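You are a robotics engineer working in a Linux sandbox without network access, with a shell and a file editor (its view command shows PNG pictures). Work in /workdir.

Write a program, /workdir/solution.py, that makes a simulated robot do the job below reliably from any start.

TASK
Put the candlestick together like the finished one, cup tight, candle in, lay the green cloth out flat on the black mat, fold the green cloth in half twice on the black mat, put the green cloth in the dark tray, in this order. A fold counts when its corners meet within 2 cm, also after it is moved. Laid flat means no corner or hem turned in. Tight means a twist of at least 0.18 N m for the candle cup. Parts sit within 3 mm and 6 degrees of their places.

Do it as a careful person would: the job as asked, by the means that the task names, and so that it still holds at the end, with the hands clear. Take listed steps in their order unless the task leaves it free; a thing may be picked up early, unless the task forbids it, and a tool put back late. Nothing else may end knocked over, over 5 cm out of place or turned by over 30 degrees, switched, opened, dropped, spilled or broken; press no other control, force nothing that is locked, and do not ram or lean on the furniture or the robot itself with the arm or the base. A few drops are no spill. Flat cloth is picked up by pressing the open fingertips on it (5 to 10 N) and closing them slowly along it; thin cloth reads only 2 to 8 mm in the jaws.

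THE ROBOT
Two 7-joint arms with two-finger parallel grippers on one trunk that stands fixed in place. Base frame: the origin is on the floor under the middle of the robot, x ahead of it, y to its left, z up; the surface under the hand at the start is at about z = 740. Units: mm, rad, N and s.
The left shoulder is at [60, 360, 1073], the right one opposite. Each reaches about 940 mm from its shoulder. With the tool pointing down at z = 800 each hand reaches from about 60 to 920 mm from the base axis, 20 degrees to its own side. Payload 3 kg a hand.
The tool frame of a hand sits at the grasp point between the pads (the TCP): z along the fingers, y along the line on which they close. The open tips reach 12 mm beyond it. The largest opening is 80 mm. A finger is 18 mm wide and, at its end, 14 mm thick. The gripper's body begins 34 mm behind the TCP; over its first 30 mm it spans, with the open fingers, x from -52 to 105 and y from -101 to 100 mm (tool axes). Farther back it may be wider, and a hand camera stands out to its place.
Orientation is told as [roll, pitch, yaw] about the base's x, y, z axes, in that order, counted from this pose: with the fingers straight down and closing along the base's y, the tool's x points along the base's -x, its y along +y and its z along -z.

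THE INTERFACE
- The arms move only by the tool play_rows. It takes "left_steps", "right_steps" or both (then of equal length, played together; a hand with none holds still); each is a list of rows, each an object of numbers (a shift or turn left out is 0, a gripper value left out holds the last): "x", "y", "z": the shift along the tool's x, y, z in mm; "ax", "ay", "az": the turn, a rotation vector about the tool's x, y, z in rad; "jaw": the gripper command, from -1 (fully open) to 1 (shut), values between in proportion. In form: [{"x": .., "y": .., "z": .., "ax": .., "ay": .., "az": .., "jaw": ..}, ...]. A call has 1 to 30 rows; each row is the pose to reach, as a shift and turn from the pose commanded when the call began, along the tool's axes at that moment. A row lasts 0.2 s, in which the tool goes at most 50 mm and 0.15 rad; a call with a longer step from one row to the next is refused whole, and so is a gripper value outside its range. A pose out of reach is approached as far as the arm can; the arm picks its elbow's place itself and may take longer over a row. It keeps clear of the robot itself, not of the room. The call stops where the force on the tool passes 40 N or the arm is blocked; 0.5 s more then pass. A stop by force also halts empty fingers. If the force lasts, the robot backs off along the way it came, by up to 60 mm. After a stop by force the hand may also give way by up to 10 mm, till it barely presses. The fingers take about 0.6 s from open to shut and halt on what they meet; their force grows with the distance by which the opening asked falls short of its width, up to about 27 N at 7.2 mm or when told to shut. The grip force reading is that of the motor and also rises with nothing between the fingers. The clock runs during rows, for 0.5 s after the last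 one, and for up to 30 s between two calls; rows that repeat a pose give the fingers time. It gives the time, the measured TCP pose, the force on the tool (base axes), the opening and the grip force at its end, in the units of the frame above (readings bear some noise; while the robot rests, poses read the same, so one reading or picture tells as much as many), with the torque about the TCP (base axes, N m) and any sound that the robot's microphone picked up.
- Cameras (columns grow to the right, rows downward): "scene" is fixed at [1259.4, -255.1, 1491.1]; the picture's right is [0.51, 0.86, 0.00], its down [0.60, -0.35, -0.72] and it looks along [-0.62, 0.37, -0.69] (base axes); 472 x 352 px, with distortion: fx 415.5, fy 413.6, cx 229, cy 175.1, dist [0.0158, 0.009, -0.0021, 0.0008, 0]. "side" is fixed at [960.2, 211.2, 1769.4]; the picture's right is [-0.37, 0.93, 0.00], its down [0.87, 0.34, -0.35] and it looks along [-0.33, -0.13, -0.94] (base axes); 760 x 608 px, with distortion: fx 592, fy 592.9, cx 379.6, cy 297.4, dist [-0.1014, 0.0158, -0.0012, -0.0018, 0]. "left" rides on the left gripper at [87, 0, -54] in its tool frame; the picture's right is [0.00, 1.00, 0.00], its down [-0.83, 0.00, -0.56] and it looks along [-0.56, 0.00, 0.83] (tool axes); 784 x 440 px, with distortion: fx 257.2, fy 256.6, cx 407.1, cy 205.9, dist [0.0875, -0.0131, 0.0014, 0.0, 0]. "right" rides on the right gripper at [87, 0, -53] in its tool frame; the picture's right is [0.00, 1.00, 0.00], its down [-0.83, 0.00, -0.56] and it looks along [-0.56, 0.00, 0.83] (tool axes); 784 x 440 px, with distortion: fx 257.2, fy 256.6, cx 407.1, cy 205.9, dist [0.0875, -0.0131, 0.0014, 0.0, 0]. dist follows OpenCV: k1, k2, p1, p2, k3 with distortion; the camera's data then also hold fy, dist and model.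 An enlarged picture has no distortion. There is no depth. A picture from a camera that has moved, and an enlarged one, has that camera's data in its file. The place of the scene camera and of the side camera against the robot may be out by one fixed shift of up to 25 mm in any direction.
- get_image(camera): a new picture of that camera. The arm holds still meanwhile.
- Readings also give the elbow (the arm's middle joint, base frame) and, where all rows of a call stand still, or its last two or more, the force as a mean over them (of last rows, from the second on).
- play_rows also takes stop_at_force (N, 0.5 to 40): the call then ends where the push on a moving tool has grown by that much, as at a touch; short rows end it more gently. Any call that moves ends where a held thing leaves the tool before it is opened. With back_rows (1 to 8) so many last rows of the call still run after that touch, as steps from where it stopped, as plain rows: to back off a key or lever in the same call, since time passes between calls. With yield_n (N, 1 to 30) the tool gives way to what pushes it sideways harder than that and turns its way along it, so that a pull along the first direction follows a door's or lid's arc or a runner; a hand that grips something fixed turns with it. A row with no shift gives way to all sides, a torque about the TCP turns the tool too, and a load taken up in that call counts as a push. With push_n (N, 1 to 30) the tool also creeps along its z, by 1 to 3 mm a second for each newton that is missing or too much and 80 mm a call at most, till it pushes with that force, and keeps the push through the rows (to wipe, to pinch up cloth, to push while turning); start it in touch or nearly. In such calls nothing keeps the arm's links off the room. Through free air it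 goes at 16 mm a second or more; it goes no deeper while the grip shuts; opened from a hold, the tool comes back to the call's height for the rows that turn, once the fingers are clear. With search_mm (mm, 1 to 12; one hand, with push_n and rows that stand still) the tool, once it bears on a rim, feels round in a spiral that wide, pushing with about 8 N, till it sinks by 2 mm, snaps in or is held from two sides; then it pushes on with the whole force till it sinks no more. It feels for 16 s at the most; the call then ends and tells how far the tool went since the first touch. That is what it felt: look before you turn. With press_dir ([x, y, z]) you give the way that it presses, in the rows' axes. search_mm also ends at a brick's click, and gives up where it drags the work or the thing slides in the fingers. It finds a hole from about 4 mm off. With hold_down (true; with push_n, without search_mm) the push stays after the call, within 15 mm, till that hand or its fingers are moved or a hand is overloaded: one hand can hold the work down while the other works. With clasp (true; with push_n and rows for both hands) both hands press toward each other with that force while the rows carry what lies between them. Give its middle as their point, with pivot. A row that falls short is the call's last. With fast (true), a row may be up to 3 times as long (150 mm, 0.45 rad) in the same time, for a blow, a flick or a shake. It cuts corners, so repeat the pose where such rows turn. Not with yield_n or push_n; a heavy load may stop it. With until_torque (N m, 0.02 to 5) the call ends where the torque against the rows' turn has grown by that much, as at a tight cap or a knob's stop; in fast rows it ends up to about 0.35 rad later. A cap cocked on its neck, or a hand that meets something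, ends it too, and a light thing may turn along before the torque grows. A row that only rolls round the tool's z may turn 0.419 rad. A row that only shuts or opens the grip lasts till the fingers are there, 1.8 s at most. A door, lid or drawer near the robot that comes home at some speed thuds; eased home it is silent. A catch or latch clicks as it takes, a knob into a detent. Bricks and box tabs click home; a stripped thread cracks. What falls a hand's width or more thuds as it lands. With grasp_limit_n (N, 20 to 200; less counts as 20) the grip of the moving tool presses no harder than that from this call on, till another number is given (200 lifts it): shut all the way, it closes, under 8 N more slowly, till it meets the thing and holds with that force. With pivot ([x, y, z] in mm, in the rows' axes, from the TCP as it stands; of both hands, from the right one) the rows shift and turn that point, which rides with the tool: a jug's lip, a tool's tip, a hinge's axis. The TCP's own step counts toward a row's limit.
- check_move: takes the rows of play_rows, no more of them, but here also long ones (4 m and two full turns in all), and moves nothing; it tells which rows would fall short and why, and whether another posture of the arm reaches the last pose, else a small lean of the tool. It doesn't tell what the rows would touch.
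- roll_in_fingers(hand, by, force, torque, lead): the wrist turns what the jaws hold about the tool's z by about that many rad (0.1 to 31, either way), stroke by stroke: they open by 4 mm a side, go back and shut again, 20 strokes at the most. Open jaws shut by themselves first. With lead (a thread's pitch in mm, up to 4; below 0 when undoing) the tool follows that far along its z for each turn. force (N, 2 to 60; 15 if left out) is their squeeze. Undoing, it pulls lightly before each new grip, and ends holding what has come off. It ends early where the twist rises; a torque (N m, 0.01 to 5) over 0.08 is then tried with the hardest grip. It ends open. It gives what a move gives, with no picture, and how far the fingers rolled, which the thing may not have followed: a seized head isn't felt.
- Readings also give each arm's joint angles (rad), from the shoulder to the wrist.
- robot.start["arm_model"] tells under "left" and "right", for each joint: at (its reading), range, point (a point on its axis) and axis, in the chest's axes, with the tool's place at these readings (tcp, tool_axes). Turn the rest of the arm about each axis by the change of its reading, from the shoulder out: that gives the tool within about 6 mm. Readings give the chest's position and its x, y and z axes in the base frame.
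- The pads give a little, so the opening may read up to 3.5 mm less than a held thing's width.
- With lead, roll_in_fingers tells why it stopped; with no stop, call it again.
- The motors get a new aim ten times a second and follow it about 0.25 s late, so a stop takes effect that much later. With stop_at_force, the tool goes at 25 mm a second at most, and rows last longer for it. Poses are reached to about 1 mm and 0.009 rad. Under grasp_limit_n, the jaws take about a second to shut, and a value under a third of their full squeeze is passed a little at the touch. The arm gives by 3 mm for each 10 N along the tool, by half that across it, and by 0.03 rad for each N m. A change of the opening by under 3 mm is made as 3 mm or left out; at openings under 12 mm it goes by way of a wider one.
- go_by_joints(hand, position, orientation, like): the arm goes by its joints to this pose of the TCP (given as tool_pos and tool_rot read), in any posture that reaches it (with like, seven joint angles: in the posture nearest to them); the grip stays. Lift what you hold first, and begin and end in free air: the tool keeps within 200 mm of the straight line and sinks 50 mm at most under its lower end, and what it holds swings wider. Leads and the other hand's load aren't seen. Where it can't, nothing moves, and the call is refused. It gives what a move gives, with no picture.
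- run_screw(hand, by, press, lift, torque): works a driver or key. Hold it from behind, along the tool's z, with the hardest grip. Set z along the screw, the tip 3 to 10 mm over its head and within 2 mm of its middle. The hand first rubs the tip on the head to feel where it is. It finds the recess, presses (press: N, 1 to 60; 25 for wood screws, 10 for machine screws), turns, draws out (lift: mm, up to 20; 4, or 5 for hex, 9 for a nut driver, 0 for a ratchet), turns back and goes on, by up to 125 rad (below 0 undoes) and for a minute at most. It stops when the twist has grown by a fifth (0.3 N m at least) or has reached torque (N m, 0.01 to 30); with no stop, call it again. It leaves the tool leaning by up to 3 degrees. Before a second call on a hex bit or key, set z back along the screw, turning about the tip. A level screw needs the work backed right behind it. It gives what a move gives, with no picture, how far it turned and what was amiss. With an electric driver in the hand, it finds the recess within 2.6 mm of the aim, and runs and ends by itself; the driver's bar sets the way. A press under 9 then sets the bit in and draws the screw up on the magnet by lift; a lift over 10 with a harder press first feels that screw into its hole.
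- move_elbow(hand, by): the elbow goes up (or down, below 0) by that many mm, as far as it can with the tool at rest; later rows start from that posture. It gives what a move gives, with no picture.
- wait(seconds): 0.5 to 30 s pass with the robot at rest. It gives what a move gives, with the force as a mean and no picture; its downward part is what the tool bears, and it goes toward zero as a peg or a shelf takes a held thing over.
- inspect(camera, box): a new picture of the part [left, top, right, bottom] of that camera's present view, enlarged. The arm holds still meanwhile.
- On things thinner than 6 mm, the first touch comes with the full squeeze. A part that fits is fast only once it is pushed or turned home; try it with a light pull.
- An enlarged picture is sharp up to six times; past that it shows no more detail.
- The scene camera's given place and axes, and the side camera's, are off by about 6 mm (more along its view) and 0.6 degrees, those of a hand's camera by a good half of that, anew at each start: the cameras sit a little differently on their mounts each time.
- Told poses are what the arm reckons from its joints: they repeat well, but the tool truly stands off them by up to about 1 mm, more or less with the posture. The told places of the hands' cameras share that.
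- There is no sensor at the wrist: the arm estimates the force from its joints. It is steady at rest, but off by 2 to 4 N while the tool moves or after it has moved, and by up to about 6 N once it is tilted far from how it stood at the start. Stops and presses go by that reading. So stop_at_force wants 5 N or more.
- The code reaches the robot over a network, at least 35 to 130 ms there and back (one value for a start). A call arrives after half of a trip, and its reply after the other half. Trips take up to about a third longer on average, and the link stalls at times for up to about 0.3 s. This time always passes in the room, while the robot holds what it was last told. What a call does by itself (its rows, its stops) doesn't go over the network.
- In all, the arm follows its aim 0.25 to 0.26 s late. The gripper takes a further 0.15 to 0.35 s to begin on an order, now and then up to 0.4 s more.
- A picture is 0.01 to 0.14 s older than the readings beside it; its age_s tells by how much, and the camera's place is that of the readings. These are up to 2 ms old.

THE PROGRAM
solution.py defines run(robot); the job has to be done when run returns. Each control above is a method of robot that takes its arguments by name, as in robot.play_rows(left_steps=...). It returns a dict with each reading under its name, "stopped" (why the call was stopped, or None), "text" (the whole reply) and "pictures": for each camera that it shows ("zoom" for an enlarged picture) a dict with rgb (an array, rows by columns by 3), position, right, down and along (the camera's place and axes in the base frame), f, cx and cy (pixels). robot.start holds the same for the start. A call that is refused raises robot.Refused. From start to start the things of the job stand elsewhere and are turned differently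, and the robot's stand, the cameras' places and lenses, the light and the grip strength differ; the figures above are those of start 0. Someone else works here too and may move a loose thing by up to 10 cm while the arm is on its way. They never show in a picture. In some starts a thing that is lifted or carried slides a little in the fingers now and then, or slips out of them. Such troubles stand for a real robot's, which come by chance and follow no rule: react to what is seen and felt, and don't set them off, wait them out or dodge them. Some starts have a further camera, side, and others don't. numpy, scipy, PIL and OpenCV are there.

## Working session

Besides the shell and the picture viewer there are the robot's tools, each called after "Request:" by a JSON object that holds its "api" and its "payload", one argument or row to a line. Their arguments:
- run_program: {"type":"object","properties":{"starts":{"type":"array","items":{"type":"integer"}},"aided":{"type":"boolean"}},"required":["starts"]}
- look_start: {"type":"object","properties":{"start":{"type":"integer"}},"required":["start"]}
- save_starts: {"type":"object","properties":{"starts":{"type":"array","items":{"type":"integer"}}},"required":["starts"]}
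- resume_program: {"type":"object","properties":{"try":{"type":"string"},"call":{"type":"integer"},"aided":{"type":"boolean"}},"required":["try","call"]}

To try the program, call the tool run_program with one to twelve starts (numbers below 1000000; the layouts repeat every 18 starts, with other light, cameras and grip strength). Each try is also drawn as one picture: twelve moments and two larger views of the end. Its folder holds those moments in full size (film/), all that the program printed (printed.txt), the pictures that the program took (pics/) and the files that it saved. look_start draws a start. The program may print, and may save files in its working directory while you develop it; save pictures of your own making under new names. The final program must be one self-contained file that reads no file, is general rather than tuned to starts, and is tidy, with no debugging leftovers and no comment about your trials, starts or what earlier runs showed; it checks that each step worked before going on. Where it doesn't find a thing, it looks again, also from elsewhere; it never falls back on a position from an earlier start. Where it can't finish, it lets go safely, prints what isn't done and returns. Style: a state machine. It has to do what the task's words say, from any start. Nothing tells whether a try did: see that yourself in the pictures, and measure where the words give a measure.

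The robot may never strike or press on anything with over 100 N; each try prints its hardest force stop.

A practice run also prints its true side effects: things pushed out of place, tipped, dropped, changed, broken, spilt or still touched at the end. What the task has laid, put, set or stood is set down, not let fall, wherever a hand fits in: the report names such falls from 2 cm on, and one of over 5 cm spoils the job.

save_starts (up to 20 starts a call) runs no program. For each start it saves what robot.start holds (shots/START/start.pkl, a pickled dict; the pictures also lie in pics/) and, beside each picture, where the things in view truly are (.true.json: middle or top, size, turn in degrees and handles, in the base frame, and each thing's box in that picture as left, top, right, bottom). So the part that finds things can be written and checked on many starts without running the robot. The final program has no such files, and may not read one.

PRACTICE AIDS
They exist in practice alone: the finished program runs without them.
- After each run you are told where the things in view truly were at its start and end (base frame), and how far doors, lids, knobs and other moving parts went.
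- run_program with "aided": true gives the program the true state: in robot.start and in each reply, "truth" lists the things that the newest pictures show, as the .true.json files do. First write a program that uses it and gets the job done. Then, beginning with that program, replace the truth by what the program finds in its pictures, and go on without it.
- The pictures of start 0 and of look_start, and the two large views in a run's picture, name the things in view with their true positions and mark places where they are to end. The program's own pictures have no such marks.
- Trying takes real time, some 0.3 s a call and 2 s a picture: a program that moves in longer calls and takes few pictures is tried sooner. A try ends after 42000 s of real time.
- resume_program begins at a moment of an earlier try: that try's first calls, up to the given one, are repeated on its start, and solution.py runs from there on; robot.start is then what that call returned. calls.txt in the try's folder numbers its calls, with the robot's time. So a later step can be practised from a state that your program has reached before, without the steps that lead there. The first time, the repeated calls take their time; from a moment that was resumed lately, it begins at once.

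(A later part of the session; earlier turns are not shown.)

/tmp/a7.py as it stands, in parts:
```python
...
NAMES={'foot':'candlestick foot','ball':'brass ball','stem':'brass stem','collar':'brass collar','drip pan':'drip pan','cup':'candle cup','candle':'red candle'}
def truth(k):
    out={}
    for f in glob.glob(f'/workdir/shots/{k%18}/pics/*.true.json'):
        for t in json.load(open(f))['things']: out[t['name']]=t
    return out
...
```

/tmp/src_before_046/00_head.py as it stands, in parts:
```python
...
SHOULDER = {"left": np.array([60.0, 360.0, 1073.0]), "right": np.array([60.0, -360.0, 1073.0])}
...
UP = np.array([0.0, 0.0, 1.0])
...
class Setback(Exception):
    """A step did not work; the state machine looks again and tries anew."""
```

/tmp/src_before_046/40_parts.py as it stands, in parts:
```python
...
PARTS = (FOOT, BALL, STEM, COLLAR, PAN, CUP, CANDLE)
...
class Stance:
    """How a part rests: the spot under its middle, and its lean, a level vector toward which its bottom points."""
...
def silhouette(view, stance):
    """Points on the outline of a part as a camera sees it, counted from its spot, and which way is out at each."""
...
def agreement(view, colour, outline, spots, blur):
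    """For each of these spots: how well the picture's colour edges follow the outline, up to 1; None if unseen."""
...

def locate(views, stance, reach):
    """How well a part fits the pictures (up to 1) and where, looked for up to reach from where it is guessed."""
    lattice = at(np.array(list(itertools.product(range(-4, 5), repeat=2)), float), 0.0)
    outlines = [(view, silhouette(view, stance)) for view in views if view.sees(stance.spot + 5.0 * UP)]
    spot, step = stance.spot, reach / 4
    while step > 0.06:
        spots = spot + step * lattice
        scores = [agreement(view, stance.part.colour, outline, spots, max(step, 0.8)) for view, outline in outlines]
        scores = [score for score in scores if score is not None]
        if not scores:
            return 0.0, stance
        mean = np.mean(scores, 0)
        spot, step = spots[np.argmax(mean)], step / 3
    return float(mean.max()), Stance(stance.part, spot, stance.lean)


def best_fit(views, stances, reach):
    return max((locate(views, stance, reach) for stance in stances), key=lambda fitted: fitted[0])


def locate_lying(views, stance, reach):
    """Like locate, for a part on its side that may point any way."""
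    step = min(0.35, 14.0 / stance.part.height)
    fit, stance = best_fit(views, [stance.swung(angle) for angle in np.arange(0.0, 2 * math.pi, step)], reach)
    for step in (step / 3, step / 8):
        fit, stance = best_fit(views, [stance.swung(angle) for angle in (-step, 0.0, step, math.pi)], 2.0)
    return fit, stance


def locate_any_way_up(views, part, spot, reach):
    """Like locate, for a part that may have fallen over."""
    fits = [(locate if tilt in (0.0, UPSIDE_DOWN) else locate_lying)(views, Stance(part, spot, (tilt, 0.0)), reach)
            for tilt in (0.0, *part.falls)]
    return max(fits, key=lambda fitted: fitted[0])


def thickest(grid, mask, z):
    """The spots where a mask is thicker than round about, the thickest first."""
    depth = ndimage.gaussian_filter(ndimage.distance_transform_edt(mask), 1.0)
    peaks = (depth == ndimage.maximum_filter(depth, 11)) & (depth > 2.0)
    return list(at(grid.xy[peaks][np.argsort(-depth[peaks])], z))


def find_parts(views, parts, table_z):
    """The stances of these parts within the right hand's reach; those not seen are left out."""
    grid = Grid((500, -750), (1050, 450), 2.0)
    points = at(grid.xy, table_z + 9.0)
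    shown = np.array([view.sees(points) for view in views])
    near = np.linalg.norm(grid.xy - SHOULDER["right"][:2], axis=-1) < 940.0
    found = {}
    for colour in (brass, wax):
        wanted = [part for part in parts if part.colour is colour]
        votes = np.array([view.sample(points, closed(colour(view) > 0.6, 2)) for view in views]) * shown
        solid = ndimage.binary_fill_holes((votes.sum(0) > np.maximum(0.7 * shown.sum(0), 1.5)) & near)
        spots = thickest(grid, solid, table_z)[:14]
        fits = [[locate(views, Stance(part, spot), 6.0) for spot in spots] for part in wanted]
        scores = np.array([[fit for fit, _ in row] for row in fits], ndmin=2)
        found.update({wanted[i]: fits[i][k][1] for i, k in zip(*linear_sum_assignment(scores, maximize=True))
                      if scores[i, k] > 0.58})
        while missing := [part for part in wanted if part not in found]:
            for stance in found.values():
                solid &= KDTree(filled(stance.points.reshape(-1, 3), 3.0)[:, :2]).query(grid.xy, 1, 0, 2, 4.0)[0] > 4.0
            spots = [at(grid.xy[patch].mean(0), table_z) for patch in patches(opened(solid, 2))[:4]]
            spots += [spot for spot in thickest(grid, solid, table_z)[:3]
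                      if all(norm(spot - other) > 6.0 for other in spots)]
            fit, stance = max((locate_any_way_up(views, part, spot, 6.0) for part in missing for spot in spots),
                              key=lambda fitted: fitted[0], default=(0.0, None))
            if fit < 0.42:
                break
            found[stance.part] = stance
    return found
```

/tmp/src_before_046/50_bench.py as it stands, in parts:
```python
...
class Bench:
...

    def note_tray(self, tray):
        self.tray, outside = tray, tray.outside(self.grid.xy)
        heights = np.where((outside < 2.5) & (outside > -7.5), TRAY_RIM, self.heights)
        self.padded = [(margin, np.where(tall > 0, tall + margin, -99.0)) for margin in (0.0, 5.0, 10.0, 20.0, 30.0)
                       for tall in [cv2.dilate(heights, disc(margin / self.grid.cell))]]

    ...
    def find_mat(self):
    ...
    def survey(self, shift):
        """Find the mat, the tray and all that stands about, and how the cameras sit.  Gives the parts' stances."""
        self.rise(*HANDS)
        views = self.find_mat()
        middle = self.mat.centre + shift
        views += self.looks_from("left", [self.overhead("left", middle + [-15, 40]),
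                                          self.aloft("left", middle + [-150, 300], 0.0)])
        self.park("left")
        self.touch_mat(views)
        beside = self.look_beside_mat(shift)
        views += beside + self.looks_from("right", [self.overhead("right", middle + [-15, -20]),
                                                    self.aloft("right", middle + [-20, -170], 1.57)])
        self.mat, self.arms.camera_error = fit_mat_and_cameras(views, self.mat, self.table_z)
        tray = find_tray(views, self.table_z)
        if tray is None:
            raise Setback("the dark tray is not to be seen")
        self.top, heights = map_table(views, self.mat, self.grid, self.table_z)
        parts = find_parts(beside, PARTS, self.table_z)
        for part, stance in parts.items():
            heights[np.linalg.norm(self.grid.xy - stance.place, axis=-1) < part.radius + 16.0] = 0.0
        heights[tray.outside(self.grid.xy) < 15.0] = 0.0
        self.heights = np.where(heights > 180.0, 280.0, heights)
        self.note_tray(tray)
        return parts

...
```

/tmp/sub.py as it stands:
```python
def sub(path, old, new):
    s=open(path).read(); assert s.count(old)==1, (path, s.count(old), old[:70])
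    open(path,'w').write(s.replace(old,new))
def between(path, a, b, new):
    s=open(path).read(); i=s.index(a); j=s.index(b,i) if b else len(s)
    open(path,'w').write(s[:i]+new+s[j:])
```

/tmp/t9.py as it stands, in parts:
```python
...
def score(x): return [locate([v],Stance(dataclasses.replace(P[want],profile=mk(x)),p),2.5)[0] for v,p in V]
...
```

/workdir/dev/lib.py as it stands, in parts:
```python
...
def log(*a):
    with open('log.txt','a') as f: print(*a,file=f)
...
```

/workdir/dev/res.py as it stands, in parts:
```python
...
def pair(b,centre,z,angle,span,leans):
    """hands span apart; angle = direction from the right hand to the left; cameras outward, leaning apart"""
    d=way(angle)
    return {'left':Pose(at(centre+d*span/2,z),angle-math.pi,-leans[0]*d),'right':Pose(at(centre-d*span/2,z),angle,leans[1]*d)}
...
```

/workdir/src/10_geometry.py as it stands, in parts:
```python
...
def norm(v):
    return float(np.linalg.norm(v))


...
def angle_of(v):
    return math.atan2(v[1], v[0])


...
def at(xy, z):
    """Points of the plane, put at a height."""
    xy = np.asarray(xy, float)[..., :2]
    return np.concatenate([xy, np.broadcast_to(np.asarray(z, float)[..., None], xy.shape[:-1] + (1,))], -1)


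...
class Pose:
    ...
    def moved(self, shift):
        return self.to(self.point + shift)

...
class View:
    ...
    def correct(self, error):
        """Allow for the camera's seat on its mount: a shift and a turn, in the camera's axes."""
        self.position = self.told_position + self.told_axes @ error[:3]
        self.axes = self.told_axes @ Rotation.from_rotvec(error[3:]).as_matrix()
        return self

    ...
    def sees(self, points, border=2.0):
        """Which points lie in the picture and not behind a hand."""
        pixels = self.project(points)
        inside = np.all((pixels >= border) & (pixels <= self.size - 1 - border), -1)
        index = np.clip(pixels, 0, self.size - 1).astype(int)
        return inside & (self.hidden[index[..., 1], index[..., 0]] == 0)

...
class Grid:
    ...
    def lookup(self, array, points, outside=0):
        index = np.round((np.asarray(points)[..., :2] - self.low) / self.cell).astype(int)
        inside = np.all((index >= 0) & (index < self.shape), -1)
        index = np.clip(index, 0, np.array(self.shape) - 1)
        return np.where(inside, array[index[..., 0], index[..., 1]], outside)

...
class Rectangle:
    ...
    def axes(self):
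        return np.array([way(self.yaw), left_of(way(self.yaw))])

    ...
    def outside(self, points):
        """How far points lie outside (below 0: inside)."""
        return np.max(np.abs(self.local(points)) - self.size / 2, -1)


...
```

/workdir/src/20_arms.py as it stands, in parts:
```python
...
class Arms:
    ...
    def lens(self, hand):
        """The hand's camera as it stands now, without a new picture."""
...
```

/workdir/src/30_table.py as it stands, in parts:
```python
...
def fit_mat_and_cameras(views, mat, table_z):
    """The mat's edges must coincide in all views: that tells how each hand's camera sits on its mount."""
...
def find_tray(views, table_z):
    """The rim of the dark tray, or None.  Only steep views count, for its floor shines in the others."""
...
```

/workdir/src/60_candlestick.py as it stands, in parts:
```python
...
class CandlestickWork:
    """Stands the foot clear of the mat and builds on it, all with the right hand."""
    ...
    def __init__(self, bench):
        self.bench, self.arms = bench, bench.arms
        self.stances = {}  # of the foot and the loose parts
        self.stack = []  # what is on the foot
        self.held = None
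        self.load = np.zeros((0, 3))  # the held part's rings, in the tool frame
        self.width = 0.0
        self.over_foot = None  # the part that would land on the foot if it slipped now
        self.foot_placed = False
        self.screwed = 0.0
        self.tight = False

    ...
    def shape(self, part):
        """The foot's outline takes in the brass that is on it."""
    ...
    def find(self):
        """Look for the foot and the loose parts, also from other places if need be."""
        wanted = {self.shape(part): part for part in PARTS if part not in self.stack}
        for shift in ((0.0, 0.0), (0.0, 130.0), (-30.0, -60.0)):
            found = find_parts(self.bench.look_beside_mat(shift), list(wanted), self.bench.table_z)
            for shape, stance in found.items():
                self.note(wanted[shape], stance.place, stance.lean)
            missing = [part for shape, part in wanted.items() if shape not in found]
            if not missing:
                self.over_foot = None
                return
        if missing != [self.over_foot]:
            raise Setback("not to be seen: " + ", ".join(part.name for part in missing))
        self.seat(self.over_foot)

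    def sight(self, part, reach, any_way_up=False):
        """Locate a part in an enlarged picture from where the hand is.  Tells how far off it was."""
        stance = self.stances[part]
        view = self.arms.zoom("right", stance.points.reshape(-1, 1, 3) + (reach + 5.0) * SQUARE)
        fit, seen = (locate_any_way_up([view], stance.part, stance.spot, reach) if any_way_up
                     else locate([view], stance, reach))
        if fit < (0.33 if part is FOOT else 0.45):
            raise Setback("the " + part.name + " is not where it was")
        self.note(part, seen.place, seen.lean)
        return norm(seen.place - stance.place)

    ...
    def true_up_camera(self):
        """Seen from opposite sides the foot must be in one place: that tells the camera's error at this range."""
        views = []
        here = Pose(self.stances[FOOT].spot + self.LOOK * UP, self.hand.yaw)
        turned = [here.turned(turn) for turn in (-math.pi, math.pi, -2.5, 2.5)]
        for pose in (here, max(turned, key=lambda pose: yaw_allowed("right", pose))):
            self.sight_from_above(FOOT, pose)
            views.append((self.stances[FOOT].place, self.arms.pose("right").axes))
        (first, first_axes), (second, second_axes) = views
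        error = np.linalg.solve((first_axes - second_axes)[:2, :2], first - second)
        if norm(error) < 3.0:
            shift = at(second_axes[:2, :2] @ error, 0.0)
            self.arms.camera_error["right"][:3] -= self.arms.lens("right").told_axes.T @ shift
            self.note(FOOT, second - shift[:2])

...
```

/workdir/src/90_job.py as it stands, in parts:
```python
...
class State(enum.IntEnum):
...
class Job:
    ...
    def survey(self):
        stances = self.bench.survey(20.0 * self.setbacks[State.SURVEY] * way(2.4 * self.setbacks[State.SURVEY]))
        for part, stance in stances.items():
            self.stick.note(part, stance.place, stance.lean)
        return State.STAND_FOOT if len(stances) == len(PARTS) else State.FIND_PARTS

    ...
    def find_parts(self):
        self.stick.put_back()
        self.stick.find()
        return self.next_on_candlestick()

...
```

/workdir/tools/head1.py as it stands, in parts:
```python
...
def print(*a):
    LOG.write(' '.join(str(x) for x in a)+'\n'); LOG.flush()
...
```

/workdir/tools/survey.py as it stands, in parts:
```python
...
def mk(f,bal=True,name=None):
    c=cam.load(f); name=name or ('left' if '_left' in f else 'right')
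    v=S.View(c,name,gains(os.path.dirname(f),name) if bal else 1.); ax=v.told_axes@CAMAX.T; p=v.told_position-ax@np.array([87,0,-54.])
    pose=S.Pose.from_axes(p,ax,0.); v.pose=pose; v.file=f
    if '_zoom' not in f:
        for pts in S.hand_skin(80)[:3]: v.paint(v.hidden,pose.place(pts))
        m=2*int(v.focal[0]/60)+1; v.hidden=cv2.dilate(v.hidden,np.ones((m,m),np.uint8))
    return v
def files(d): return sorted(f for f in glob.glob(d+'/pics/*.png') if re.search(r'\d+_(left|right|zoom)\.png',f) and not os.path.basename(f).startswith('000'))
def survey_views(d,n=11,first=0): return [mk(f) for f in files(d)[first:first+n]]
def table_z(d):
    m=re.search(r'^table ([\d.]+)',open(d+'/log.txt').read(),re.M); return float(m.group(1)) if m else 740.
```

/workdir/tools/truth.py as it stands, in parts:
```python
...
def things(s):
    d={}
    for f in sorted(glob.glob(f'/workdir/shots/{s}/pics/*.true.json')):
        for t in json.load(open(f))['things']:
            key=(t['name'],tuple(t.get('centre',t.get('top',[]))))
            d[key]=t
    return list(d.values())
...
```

View /workdir/view/a.png

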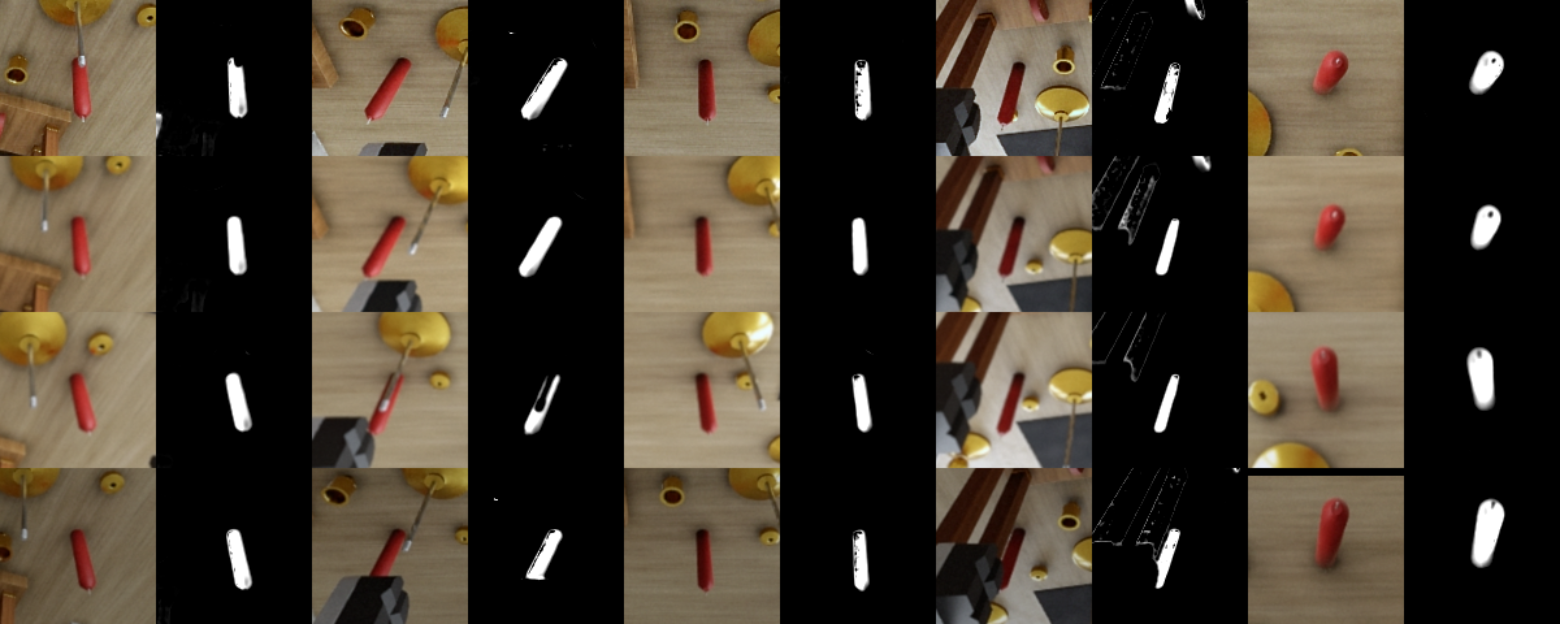

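```bash
cd /workdir; python - <<'E'
exec(open('/workdir/tools/sub.py').read())
between('src/40_parts.py','def locate(views, stance, reach):','def best_fit(','''def locate(views, stance, reach):
    """How well a part fits the pictures (up to 1) and where, looked for up to reach from where it is guessed.

    Near views count for more, and in the end each may differ from the others by as much as a camera errs."""
    lattice = at(np.array(list(itertools.product(range(-4, 5), repeat=2)), float), 0.0)
    outlines = [(view, silhouette(view, stance), norm(view.position - stance.spot))
                for view in views if view.sees(stance.spot + 5.0 * UP)]

    def weighed(score):
        rated = [(score(view, outline, far), far ** -2) for view, outline, far in outlines]
        rated = [pair for pair in rated if pair[0] is not None]
        return sum(value * weight for value, weight in rated) / sum(weight for _, weight in rated) if rated else None

    def best_nearby(view, outline, far):
        scores = agreement(view, stance.part.colour, outline, spot + lattice[::2] * far / 1200.0, 0.8)
        return None if scores is None else scores.max()

    spot, step = stance.spot, reach / 4
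    while step > 0.06:
        spots = spot + step * lattice
        fits = weighed(lambda view, outline, _: agreement(view, stance.part.colour, outline, spots, max(step, 0.8)))
        if fits is None:
            return 0.0, stance
        spot, step = spots[np.argmax(fits)], step / 3
    return float(max(fits.max(), weighed(best_nearby) or 0.0)), Stance(stance.part, spot, stance.lean)


''')
sub('src/40_parts.py','''def find_parts(views, parts, table_z):
    """The stances of these parts within the right hand's reach; those not seen are left out."""''','''def find_parts(views, parts, table_z, taken=lambda places: False):
    """The stances of these parts within the right hand's reach, at places that are not taken by other things.

    Those not seen are left out."""''')
sub('src/40_parts.py','''    near = np.linalg.norm(grid.xy - SHOULDER["right"][:2], axis=-1) < 940.0
''','''    near = (np.linalg.norm(grid.xy - SHOULDER["right"][:2], axis=-1) < 940.0) & np.logical_not(taken(grid.xy))
''')
sub('src/40_parts.py','''        spots = thickest(grid, solid, table_z)[:14]
        fits = [[locate(views, Stance(part, spot), 6.0)''','''        spots = thickest(grid, solid, table_z)[:20]
        fits = [[locate(views, Stance(part, spot), 8.0)''')
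sub('src/40_parts.py','if fit < 0.42:','if fit < 0.46:')
sub('src/50_bench.py','''    def note_tray(self, tray):''','''    def taken(self, places):
        """Which places lie well inside the tray or the things that are not to be moved."""
        inner = ndimage.distance_transform_edt(self.heights) * self.grid.cell > 12.0
        return self.grid.lookup(inner, places, False) | (self.tray.outside(places) < 0)

    def note_tray(self, tray):''')
sub('src/50_bench.py','''        parts = find_parts(beside, PARTS, self.table_z)
''','''        parts = find_parts(beside, PARTS, self.table_z)
        if len(parts) < len(PARTS):
            raise Setback("not to be seen: " + ", ".join(part.name for part in PARTS if part not in parts))
''')
sub('src/90_job.py','''        return State.STAND_FOOT if len(stances) == len(PARTS) else State.FIND_PARTS''','''        return State.STAND_FOOT''')
sub('src/60_candlestick.py','''list(wanted), self.bench.table_z)''','''list(wanted), self.bench.table_z, self.bench.taken)''')
sub('src/60_candlestick.py','''        self.foot_placed = False
''','''        self.foot_placed = False
        self.close_error = np.zeros(3)  # what the camera errs by at close range, in its own axes
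''')
sub('src/60_candlestick.py','''        fit, seen = (locate_any_way_up([view]''','''        view.position = view.position - self.arms.lens("right").axes @ self.close_error
        fit, seen = (locate_any_way_up([view]''')
sub('src/60_candlestick.py','''        if norm(error) < 3.0:
            shift = at(second_axes[:2, :2] @ error, 0.0)
            self.arms.camera_error["right"][:3] -= self.arms.lens("right").told_axes.T @ shift
''','''        if norm(error) < 4.0:
            shift = at(second_axes[:2, :2] @ error, 0.0)
            self.close_error += self.arms.lens("right").axes.T @ shift
''')
E
cat > /tmp/a14.py <<'E'
exec(open('/tmp/a7.py').read().split('lat=')[0])
for d in sorted(glob.glob('/workdir/runs/021_start*'))+sorted(glob.glob('/workdir/runs/046_start*')):
    k=int(d.split('start')[1]); views=survey_views(d); tz=table_z(d)
    mat=S.find_mat(views[:2],tz); mat,err=S.fit_mat_and_cameras(views,mat,tz); T=truth(k)
    t=time.time(); r=S.find_parts(views[4:9],S.PARTS,tz); t=time.time()-t; tr=S.find_tray(views,tz); dy=100*(k%18==3)
    one=[S.find_tray([v],tz) for v in views[:4] if v.camera=='left']
    print(k,f'{t:.0f}s',len(r),[round(float(np.linalg.norm(s.place-T[NAMES[p.name]]['centre'][:2])),1) for p,s in r.items()],'lean',sum(s.tilt for s in r.values()),'tray',tr and (tr.centre-[755,400+dy],tr.size),[o and (o.centre-[755,400+dy]).round().tolist() for o in one],flush=True)
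E
time python /tmp/a14.py
```

```text
12 3s 7 [2.2, 0.7, 1.3, 1.9, 1.2, 0.6, 1.2] lean 0.0 tray (array([-1.2, -2.5]), array([222.5, 225. ])) [None, [0.0, -8.0], [-3.0, -1.0]]
13 3s 7 [1.9, 0.5, 0.1, 1.5, 0.7, 1.3, 1.3] lean 0.0 tray (array([-1.3, -3.8]), array([222.5, 227.5])) [[-3.0, -4.0], [-1.0, -4.0], [-4.0, -1.0]]
14 2s 7 [1.7, 0.5, 0.6, 0.7, 1.0, 0.9, 1.4] lean 0.0 tray (array([-1.2, -2.5]), array([222.5, 225. ])) [[-6.0, -3.0], [-1.0, -5.0], [-4.0, 0.0]]
15 2s 7 [1.8, 0.8, 0.9, 0.9, 0.5, 0.5, 2.0] lean 0.0 tray (array([-1.2, -2.5]), array([222.5, 225. ])) [None, [-0.0, -4.0], [-5.0, -0.0]]
16 3s 7 [0.4, 1.0, 0.8, 0.0, 0.7, 0.6, 1.7] lean 0.0 tray (array([-1.2,  1.2]), array([222.5, 222.5])) [[-2.0, 0.0], [-0.0, -4.0], [-4.0, 1.0]]
17 3s 7 [2.2, 1.0, 0.5, 2.2, 1.0, 1.5, 0.7] lean 0.0 tray (array([-1.3, -1.3]), array([222.5, 222.5])) [[-2.0, -2.0], [0.0, -5.0], [-2.0, -1.0]]
18 2s 7 [1.4, 0.2, 1.1, 1.9, 0.4, 0.8, 0.5] lean 0.0 tray (array([-1.2, -3.8]), array([222.5, 222.5])) [[-8.0, -4.0], [1.0, -6.0], [-4.0, -1.0]]
19 2s 7 [1.3, 0.4, 0.6, 1.9, 0.3, 2.0, 1.3] lean 0.0 tray (array([-2.5, -5. ]), array([220., 225.])) [None, [1.0, -6.0], [-4.0, -1.0]]
20 2s 7 [0.9, 1.2, 1.1, 0.1, 0.6, 1.4, 0.7] lean 0.0 tray (array([-1.2, -1.2]), array([222.5, 222.5])) [[-6.0, -1.0], [1.0, -4.0], [-4.0, 0.0]]
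21 2s 7 [2.1, 1.1, 1.3, 1.8, 1.6, 2.6, 0.8] lean 0.0 tray (array([-2.5, -2.5]), array([220., 225.])) [[-6.0, -2.0], [0.0, -5.0], [-5.0, 0.0]]
22 2s 7 [0.6, 0.7, 0.1, 0.6, 1.1, 1.4, 0.5] lean 0.0 tray (array([-1.2, -2.5]), array([222.5, 225. ])) [[-3.0, -2.0], [-1.0, -5.0], [-4.0, -1.0]]
23 2s 7 [1.8, 1.5, 0.5, 1.8, 2.1, 2.1, 2.1] lean 0.0 tray (array([-2.5, -1.2]), array([220. , 222.5])) [[-4.0, -1.0], [-1.0, -4.0], [-5.0, -1.0]]
60 2s 7 [1.1, 0.6, 1.3, 1.8, 1.3, 1.0, 0.8] lean 0.0 tray (array([-1.2, -5. ]), array([222.5, 225. ])) [[-8.0, -5.0], [-1.0, -6.0], [-5.0, -1.0]]
61 2s 7 [0.6, 0.7, 0.5, 0.8, 1.0, 1.3, 1.2] lean 0.0 tray (array([-2.5,  1.2]), array([225. , 222.5])) [[-6.0, 0.0], [-2.0, -2.0], [-5.0, 1.0]]
62 2s 7 [1.3, 1.1, 0.9, 0.9, 1.3, 0.3, 0.9] lean 0.0 tray (array([-2.5, -3.8]), array([225. , 227.5])) [[-2.0, -4.0], [-2.0, -4.0], [-4.0, 1.0]]
63 2s 7 [0.4, 0.2, 0.7, 0.3, 0.1, 1.9, 0.6] lean 0.0 tray (array([-1.2, -2.5]), array([222.5, 225. ])) [[-2.0, -2.0], [-1.0, -6.0], [-5.0, -1.0]]
64 3s 7 [1.0, 1.4, 1.2, 1.5, 1.7, 0.1, 1.9] lean 0.0 tray (array([-1.2, -1.2]), array([222.5, 222.5])) [[-5.0, -1.0], [-1.0, -2.0], [-4.0, 0.0]]
65 2s 7 [0.3, 0.8, 1.2, 1.0, 0.6, 1.3, 0.8] lean 0.0 tray (array([-1.2, -1.3]), array([222.5, 222.5])) [[-4.0, -4.0], [-1.0, -4.0], [-4.0, 1.0]]
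66 2s 7 [1.4, 0.6, 0.5, 0.8, 0.2, 0.7, 0.4] lean 0.0 tray (array([-2.5,  0. ]), array([220., 225.])) [[-4.0, 0.0], [-1.0, -4.0], [-6.0, 0.0]]
67 3s 7 [1.4, 0.6, 0.6, 1.0, 0.7, 0.5, 1.8] lean 0.0 tray (array([-1.2, -3.8]), array([222.5, 227.5])) [None, [-1.0, -5.0], [-5.0, 1.0]]
68 2s 7 [1.3, 0.2, 0.5, 0.5, 0.5, 1.2, 1.6] lean 0.0 tray (array([-1.2, -2.5]), array([222.5, 225. ])) [[-1.0, -3.0], [-1.0, -4.0], [-4.0, -1.0]]
69 3s 7 [1.0, 0.8, 0.6, 1.3, 0.6, 0.6, 0.9] lean 0.0 tray (array([-2.5,  1.2]), array([220. , 222.5])) [[-6.0, -1.0], [-0.0, -4.0], [-5.0, -0.0]]
70 3s 7 [2.4, 0.7, 1.6, 3.3, 1.2, 2.9, 2.2] lean 0.0 tray (array([-3.8, -1.3]), array([222.5, 222.5])) [[-6.0, -1.0], [-1.0, -5.0], [-8.0, -1.0]]
71 2s 7 [1.3, 0.2, 0.4, 1.2, 0.6, 1.5, 0.1] lean 0.0 tray (array([-1.3, -3.8]), array([222.5, 227.5])) [None, [0.0, -4.0], [-4.0, 1.0]]
real	1m35.697s
user	1m48.069s
sys	0m2.243s
```

```bash
cd /workdir; cat > /tmp/a15.py <<'E'
exec(open('/tmp/a7.py').read().split('lat=')[0])
import dataclasses
def num(f): return int(os.path.basename(f).split('_')[0])
for d in sorted(glob.glob('/workdir/runs/046_start*')):
    k=int(d.split('start')[1]); fs=sorted(files(d),key=num); L=open(d+'/log.txt').read().split('\n'); n=0; todo=[]
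    for l in L:
        if re.match(r'\s+#\d+ (get_image|inspect)',l): n+=1
        if l.startswith('< find'): todo.append((n,l))
    tot=n
    if not todo or k==70: continue
    views=[mk(f) for f in fs[:11]]; tz=table_z(d); mat=S.find_mat(views[:2],tz); mat,err=S.fit_mat_and_cameras(views,mat,tz)
    print(k,'pics',len(fs),tot)
    if len(fs)!=tot: continue
    for n,l in todo:
        vs=[mk(f).correct(err['right']) for f in fs[n-5:n]]
        w=S.CandlestickWork.__new__(S.CandlestickWork); w.stack=[p for p in S.PARTS if p.name+'[' not in l]; w.screwed=0
        want=[w.shape(p) for p in S.PARTS if p not in w.stack]; t=time.time(); r=S.find_parts(vs,want,tz)
        print('  old',l[7:]); print('  new',f'{time.time()-t:.0f}s',' '.join(f"{p.name}{s.place}"+(f'L{s.tilt:.2f},{S.angle_of(s.lean):.2f}' if s.tilt else '') for p,s in r.items()),flush=True)
E
time python /tmp/a15.py
```

```text
61 pics 97 97
  old t=101.6    ball[ 603.3 -145.8] stem[ 657.5 -172.8] collar[ 880.2 -145.3] drip pan[ 642. -260.] cup[ 766.8 -292. ] candle[ 930.3 -175. ] foot[ 604.8 -391.7]
  new 2s foot[ 604.9 -391.1] ball[ 603.6 -145.6] stem[ 658.  -172.8] collar[ 880.6 -145.4] drip pan[ 642.1 -259.8] cup[ 767.  -291.6] candle[ 930.1 -174.7]
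  old t=136.0    ball[ 603.3 -145.8] stem[ 657.7 -172.8] collar[ 867.8 -113. ] drip pan[ 642.  -260.2] cup[ 766.7 -292. ] candle[ 930.3 -175.2] foot[ 605.  -391.7]
  new 2s foot[ 605.  -391.4] ball[ 603.6 -145.7] stem[ 657.9 -172.9] collar[ 867.9 -113. ] drip pan[ 642.1 -260.1] cup[ 767.  -291.8] candle[ 930.3 -174.8]
65 pics 108 108
  old t=189.2    drip pan[ 601.5 -223.7] cup[ 683. -201.] candle[ 822.  -281.5] foot[ 605.2 -390.3] collar[ 818.8 -161.5]
  new 1s foot[ 605.3 -389.3] collar[ 819.2 -161.3] drip pan[ 601.7 -223.2] cup[ 683.3 -200.4] candle[ 821.6 -280.7]
  old t=274.2    candle[ 821.2 -282.2] foot[ 604.5 -391.5] cup[ 718.4 -234.4]L1.51,2.41
  new 5s foot[ 604.8 -390.5] cup[ 718.6 -234.3]L1.51,2.45 candle[ 820.8 -281. ]
  old t=317.5    candle[ 821.2 -281.7] foot[ 604.7 -391.3] cup[ 692.6 -244.9]L1.51,2.38
  new 5s foot[ 605.  -390.2] cup[ 692.7 -244.7]L1.51,2.41 candle[ 821. -281.]
  old t=365.5    candle[ 821.2 -281.7] foot[ 605. -391.] cup[ 689.7 -249.8]
  new 1s foot[ 605.  -390.2] cup[ 690.  -249.5] candle[ 820.7 -280.7]
67 pics 110 110
  old t=103.0    ball[ 669.3 -159. ] stem[ 671.2 -224.8] collar[ 891.  -147.7] drip pan[ 600.2 -118.7] cup[ 732.3 -297.8] candle[ 892.3 -212.5] foot[ 605.3 -392.3]
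  new 2s foot[ 605.7 -391.6] ball[ 669.6 -158.8] stem[ 671.4 -224.7] collar[ 891.5 -147.6] drip pan[ 600.5 -118.2] cup[ 732.6 -297.6] candle[ 892.7 -212.1]
  old t=139.9    ball[ 669.2 -159.3] stem[ 671.  -224.8] collar[ 868.3 -124. ] drip pan[ 600.  -118.7] cup[ 732.2 -298. ] candle[ 892.3 -212.5] foot[ 605.5 -392.3]
  new 3s foot[ 605.7 -391.6] ball[ 669.5 -159. ] stem[ 671.4 -224.5] collar[ 868.4 -123.8] drip pan[ 600.5 -118.1] cup[ 732.4 -297.8] candle[ 892.6 -212.4]
  old t=174.1    stem[ 671. -225.] collar[ 868.2 -124.3] drip pan[ 600.  -118.7] cup[ 732.2 -298.2] candle[ 892.3 -212.5] foot[ 605.3 -392.5] ball[ 668.8 -160.7]
  new 2s foot[ 605.6 -391.9] ball[ 669.1 -160.4] stem[ 671.3 -224.8] collar[ 868.5 -124.1] drip pan[ 600.4 -118.2] cup[ 732.3 -297.8] candle[ 892.6 -212.3]
  old t=233.0    collar[ 868.3 -123.8] drip pan[ 600.2 -118.5] cup[ 732.3 -297.7] candle[ 892.3 -212.5] foot[ 605.3 -392.2] stem[ 642.  -245.3]L1.57,-2.68
  new 7s foot[ 605.7 -391.6] collar[ 868.4 -123.7] drip pan[ 600.5 -118.2] cup[ 732.5 -297.5] stem[ 642.3 -245. ]L1.57,-2.68 candle[ 892.7 -212.3]
  old t=291.0    collar[ 867.7 -124.2] drip pan[ 599.7 -118.8] cup[ 731.8 -298. ] candle[ 891.8 -212.7] foot[ 604.8 -392.5] stem[ 690.  -205.7]
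  new 2s foot[ 605.2 -391.6] stem[ 690.4 -205.6] collar[ 867.9 -123.9] drip pan[ 600.1 -118.3] cup[ 732.1 -297.6] candle[ 892.3 -212.4]
68 pics 98 98
  old t=69.1    foot[ 839. -179.] ball[ 666. -151.] stem[ 707.5 -270.3] collar[ 910.3 -134. ] drip pan[ 626.8 -261.2] cup[ 824.  -270.5] candle[ 907.7 -226. ]
  new 2s foot[ 839.  -179.1] ball[ 665.9 -151. ] stem[ 707.4 -270.3] collar[ 910.4 -134.1] drip pan[ 626.8 -261.1] cup[ 824.  -270.7] candle[ 907.7 -226.2]
  old t=409.4    foot[ 613.3 -391. ] candle[ 750.7 -249. ]
  new 1s foot[ 613.3 -389.6] candle[ 751.  -248.6]
69 pics 91 91
  old t=169.8    drip pan[ 606.5 -246.3] cup[ 740.  -300.3] candle[ 926.7 -193.8] foot[ 604.8 -392.7] collar[ 886.3 -150. ]
  new 2s foot[ 605.4 -391.9] collar[ 886.5 -150.1] drip pan[ 607.1 -245.9] cup[ 740.4 -300. ] candle[ 928.1 -193.7]
71 pics 87 87
  old t=113.2    ball[ 646.3 -148. ] stem[ 738.7 -258.3] collar[ 879.2 -143.5] drip pan[ 644.8 -239. ] cup[ 720.8 -311.7] candle[ 804.2 -272.3] foot[ 605.2 -392.2]
  new 2s foot[ 605.6 -391.8] ball[ 646.6 -148.2] stem[ 738.7 -258.1] collar[ 879.3 -143.7] drip pan[ 645.3 -239. ] cup[ 720.7 -311.5] candle[ 803.7 -272.1]
  old t=152.2    ball[ 646.3 -147.7] stem[ 738.7 -258. ] collar[ 879.2 -143.3] drip pan[ 592.2 -220.7] cup[ 720.5 -311.7] candle[ 804.  -271.8] foot[ 605.2 -391.7]
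  new 3s foot[ 605.5 -391.3] ball[ 646.6 -147.9] stem[ 738.7 -257.7] collar[ 879.3 -143.6] drip pan[ 592.5 -220.7] cup[ 720.6 -311.4] candle[ 803.9 -271.7]
real	0m51.168s
user	0m54.154s
sys	0m0.732s
```

```bash
cd /workdir; grep -n -A9 "> drag_free" runs/046_start71/log.txt | cut -c1-260 | head -14; for k in 60 61; do grep -B4 "SETBACK spread the hands were stopped" runs/046_start$k/log.txt | cut -c1-620; done
```

```text
66:> drag_free collar
67-  #52 play_rows {} t=78.2 rt=270 |r n1 [605.5, -389.8, 955.3] [0.0, 0.0, -1.62] F[-0.3, 2.1, 1.8] T[-0.23, -0.03, 0.03] w0.0 g17.3
68-  #53 play_rows {} t=83.1 rt=281 |r n21 [767.3, -256.7, 955.2] [-0.22, -0.358, 0.822] F[-5.3, 1.5, 0.4] T[-0.13, -0.52, -0.19] w0.0 g17.9
69-  #54 play_rows {} t=88.4 rt=294 |r n24 [913.9, -136.0, 790.9] [-0.413, 0.705, 2.792] F[-2.8, 3.0, -1.7] T[0.03, -0.37, -0.42] w0.0 g17.2
70-  #55 play_rows {'stop_at_force': 6.0} t=91.4 rt=302 |r n10 [913.8, -136.2, 772.7] [-0.412, 0.705, 2.792] F[0.0, 3.6, 1.2] T[-0.1, 0.05, -0.07] w0.0 g18.0 >> stopped in row 10 (right hand): the force on the tool changed by as much as was asked; the commande
71-  #56 play_rows {'push_n': 7.0, 'press_dir': [-0.6485416576885176, 0.30658356021364574, 0.6967067093471654]} t=93.3 rt=308 |r n7 [879.5, -135.5, 772.5] [-0.417, 0.712, 2.789] F[1.7, 1.3, 6.7] T[0.25, -0.17, -0.15] w0.0 g17.6
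72-  #57 play_rows {} t=95.3 rt=313 |r n7 [879.9, -135.6, 1055.4] [-0.41, 0.702, 2.794] F[-2.3, 2.7, 0.1] T[0.05, -0.2, -0.34] w0.0 g17.7
73-> find 
74-  #58 play_rows {} t=97.5 rt=318 |r n8 [880.5, -135.2, 1056.9] [0.112, -0.794, 0.096] F[-2.0, 4.2, 1.4] T[-0.15, -0.11, -0.39] w80.0 g0.1
75-  #59 play_rows {} t=98.6 rt=321 |r n3 [879.4, -135.0, 1055.6] [0.418, -0.702, -0.356] F[-1.9, 2.0, 0.2] T[-0.01, -0.24, -0.09] w80.0 g0.0
--
91:> drag_free drip pan
92-  #72 play_rows {} t=125.1 rt=393 |r n1 [730.1, -221.0, 1041.0] [0.005, 0.398, -3.138] F[-2.3, 1.8, 1.8] T[-0.03, -0.13, -0.24] w0.0 g17.3
93-  #73 play_rows {} t=130.1 rt=407 |r n21 [681.0, -230.9, 1041.4] [-0.089, -0.145, 0.559] F[-0.2, 0.8, 1.6] T[-0.05, 0.03, -0.07] w0.0 g17.3
  #697 play_rows {'stop_at_force': 5.0} t=1267.0 rt=7100 |l n9 [659.1, 188.6, 1072.5] [0.002, 0.0, -1.581] F[-1.4, -2.3, -0.2] T[-0.02, -0.38, 0.05] w4.0 g7.9 |r n9 [658.6, -34.9, 1072.1] [0.0, -0.002, 1.616] F[-0.5, 0.8, -1.3] T[-0.07, 0.01, -0.02] w2.5 g25.3 >> stopped in row 3 (right hand): the force on the tool changed by as much as was asked; the commanded pose now lies on the row's line, as far along as the tool got
span 218
  #698 play_rows {} t=1269.9 rt=7113 |l n6 [500.6, 184.9, 1072.3] [-0.003, -0.005, -1.58] F[-2.1, -1.7, 0.9] T[0.23, -0.3, 0.11] w4.0 g8.1 |r n6 [501.4, -32.2, 1071.9] [0.0, -0.002, 1.616] F[-1.7, -0.8, -1.5] T[-0.03, -0.06, -0.14] w2.5 g25.9
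  #699 play_rows {} t=1277.2 rt=7150 |l n20 [838.3, 186.6, 774.5] [0.071, -0.016, -1.578] F[-2.0, -1.0, 0.3] T[-0.06, -0.33, 0.14] w4.0 g8.0 |r n20 [847.5, -32.8, 773.0] [-0.363, -0.129, 1.634] F[-2.3, -0.2, 0.0] T[-0.13, -0.07, -0.04] w2.5 g26.1 >> left hand out of reach, approached as far as the arm can: row 19 (row 19: joint 1, 2 at its end (1 is at the shoulder); short by 8.0 mm and 0.017 rad)
SETBACK spread the hands were stopped while they carried the cloth 
--
  #717 play_rows {'stop_at_force': 5.0} t=1315.7 rt=7261 |l n10 [659.1, 188.5, 1071.1] [-0.002, -0.002, -1.522] F[-2.0, -1.2, 0.5] T[0.01, -0.31, 0.1] w3.0 g3.1 |r n10 [660.1, -35.3, 1071.7] [0.005, -0.002, 1.637] F[-2.4, 0.2, -1.0] T[-0.02, -0.16, 0.09] w2.8 g5.3 >> stopped in row 5 (left hand): the force on the tool changed by as much as was asked; the commanded pose now lies on the row's line, as far along as the tool got
span 218
  #718 play_rows {} t=1318.7 rt=7276 |l n10 [921.2, 185.9, 1033.7] [0.524, -0.119, -1.551] F[-1.2, -1.2, 0.0] T[-0.06, -0.24, 0.02] w3.0 g3.0 |r n10 [929.7, -32.3, 1033.3] [-0.904, -0.229, 1.746] F[-1.4, 1.7, 1.2] T[-0.35, 0.2, -0.34] w2.8 g5.0 >> left hand out of reach, approached as far as the arm can: row 10 (row 10: joint 1 at its end (1 is at the shoulder); short by 8.0 mm and 0.017 rad)
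  #719 play_rows {} t=1319.7 rt=7281 |l n14 [913.4, 186.3, 1010.1] [0.455, -0.113, -1.55] F[-1.5, -1.1, 0.3] T[-0.03, -0.2, 0.15] w3.0 g2.5 |r n14 [906.5, -32.6, 986.4] [-0.658, -0.194, 1.703] F[-0.6, -0.8, 0.7] T[-0.13, 0.17, -0.08] w2.8 g4.4 >> left hand out of reach, approached as far as the arm can: row 2 (row 2: joint 1 at its end (1 is at the shoulder); short by 24.0 mm and 0.07 rad)
SETBACK spread the hands were stopped while they carried the cloth 
  #730 play_rows {'stop_at_force': 5.0} t=1248.5 rt=7104 |l n9 [660.0, 185.6, 1072.5] [0.0, -0.003, -1.579] F[0.5, -1.3, 0.6] T[-0.29, -0.03, 0.1] w5.6 g4.0 |r n9 [660.3, -32.0, 1072.5] [0.0, 0.0, 1.625] F[0.1, -0.7, -3.0] T[0.14, -0.08, -0.03] w7.4 g18.9 >> stopped in row 3 (right hand): the force on the tool changed by as much as was asked; the commanded pose now lies on the row's line, as far along as the tool got
span 212
  #731 play_rows {} t=1252.1 rt=7116 |l n6 [501.2, 184.7, 1073.3] [0.0, 0.002, -1.579] F[0.7, 0.1, 0.9] T[-0.27, 0.0, 0.29] w5.6 g4.0 |r n6 [500.6, -28.6, 1073.1] [0.003, -0.002, 1.625] F[-0.3, 2.1, -4.3] T[-0.28, -0.17, 0.1] w7.4 g19.1
  #732 play_rows {} t=1260.3 rt=7151 |l n20 [838.1, 187.3, 775.6] [0.077, -0.007, -1.581] F[1.8, 0.1, 0.2] T[-0.24, 0.02, 0.11] w5.6 g4.0 |r n20 [846.0, -26.6, 774.7] [-0.379, -0.131, 1.651] F[-1.5, -0.5, -2.5] T[0.03, -0.4, 0.24] w7.4 g18.9 >> left hand out of reach, approached as far as the arm can: row 19 (row 19: joint 1, 2 at its end (1 is at the shoulder); short by 9.0 mm and 0.017 rad)
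SETBACK spread the hands were stopped while they carried the cloth 
--
  #750 play_rows {'stop_at_force': 5.0} t=1297.6 rt=7259 |l n9 [659.1, 190.8, 1072.7] [0.0, -0.005, -1.56] F[0.5, -1.2, -0.1] T[-0.24, 0.09, 0.16] w2.9 g3.2 |r n9 [659.9, -35.7, 1073.1] [-0.001, -0.002, 1.586] F[-0.6, 1.9, -1.9] T[-0.38, -0.19, 0.06] w2.5 g21.0 >> stopped in row 4 (left hand): the force on the tool changed by as much as was asked; the commanded pose now lies on the row's line, as far along as the tool got
span 220
  #751 play_rows {} t=1301.0 rt=7278 |l n10 [923.5, 189.5, 1033.9] [0.532, -0.096, -1.594] F[0.2, -0.9, 0.0] T[-0.16, -0.21, 0.13] w2.9 g2.9 |r n10 [927.8, -30.4, 1032.2] [-0.896, -0.274, 1.721] F[-0.5, 1.3, -3.3] T[-0.12, -0.55, 0.16] w2.5 g21.2 >> left hand out of reach, approached as far as the arm can: row 10 (row 10: joint 1 at its end (1 is at the shoulder); short by 5.0 mm and 0.0 rad)
  #752 play_rows {} t=1302.7 rt=7286 |l n14 [915.0, 188.8, 1014.0] [0.473, -0.091, -1.588] F[0.3, -0.6, -1.2] T[0.03, -0.33, 0.18] w2.9 g3.2 |r n14 [918.1, -33.4, 1009.5] [-0.766, -0.248, 1.689] F[0.4, 1.7, -3.9] T[-0.13, -0.57, 0.07] w2.3 g21.3 >> left hand out of reach, approached as far as the arm can: row 1 (row 1: joint 1 at its end (1 is at the shoulder); short by 4.0 mm and 0.017 rad)
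SETBACK spread the hands were stopped while they carried the cloth 
```

```bash
cd /workdir; sed -n 250,302p src/70_cloth.py
```

```text
            yaws, span = self.hanging(grips)
            lines = [self.line(self.bench.mat.centre[0] + x, 330.0, span, yaws) for x in (-150.0, 60.0)]
            opening = max(grip.opening for grip in grips.values())
            if (all(yaw_allowed(hand, pose) for poses in lines for hand, pose in poses.items())
                    and gap_between_hands({hand: grip.pose for hand, grip in grips.items()}, opening) > 18.0
                    and gap_between_hands(lines[0], 0.0) > 18.0):
                if self.can_reach(grips, lines[:1]):
                    return grips, chosen
                asked += 1
                if asked > 10:
                    break
        return None, None

    def stretch(self, x, due, yaws):
        """Move the hands apart till the cloth between them is taut.  Tells the span that leaves it just slack."""
        arms = self.arms

        def span():
            return arms.pose("left").point[1] - arms.pose("right").point[1]

        before = span()
        for _ in range(2):
            stopped = arms.follow({hand: [pose] for hand, pose in self.line(x, 330.0, due + 78.0, yaws).items()},
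                                  step=5.0, stop_at_force=5.0)
            if not all(self.holds(hand) for hand in HANDS):
                raise Setback("the cloth slipped out of the fingers")
            if not stopped or span() > min(before + 8.0, due - 10.0):
                break
        return span() - 6.0 * bool(stopped)

    @property
    def before_table(self):
        return self.bench.mat.corners()[:, 0].min() - 80.0

    def spread(self, grips, tips):
        """Hold the cloth up with both hands, stretch it and lay it down.

        Two corners of one hem are laid down toward the robot, which leaves the cloth flat.  Anything else is drawn
        in over the table's edge, which strokes out the corners that hang free and leaves them within reach."""
        arms, bench = self.arms, self.bench
        middle, out = bench.mat.centre[0], self.before_table
        self.pinch(grips)
        yaws, span = self.hanging(grips)
        lifted = {hand: self.reaching(hand, at(grip.pose.point, bench.mat_z + 170.0), grip.pose.yaw)
                  for hand, grip in grips.items()}
        self.carry_both([lifted, self.line(middle - 100.0, 330.0, span, yaws)], 40.0)
        due = CLOTH_SIDE - sum(grip.inset for grip in grips.values())
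        span = self.stretch(middle - 100.0, due, yaws)
        hem = min(tip.likeness for tip in tips) > 0.45 and abs(span - due) < 20.0
        self.turn_over = hem and not self.turn_over
        near = bench.mat.corners()[[0, 3], 0].max() + 14.0
        if self.turn_over:
            end = near + self.TUCK
```

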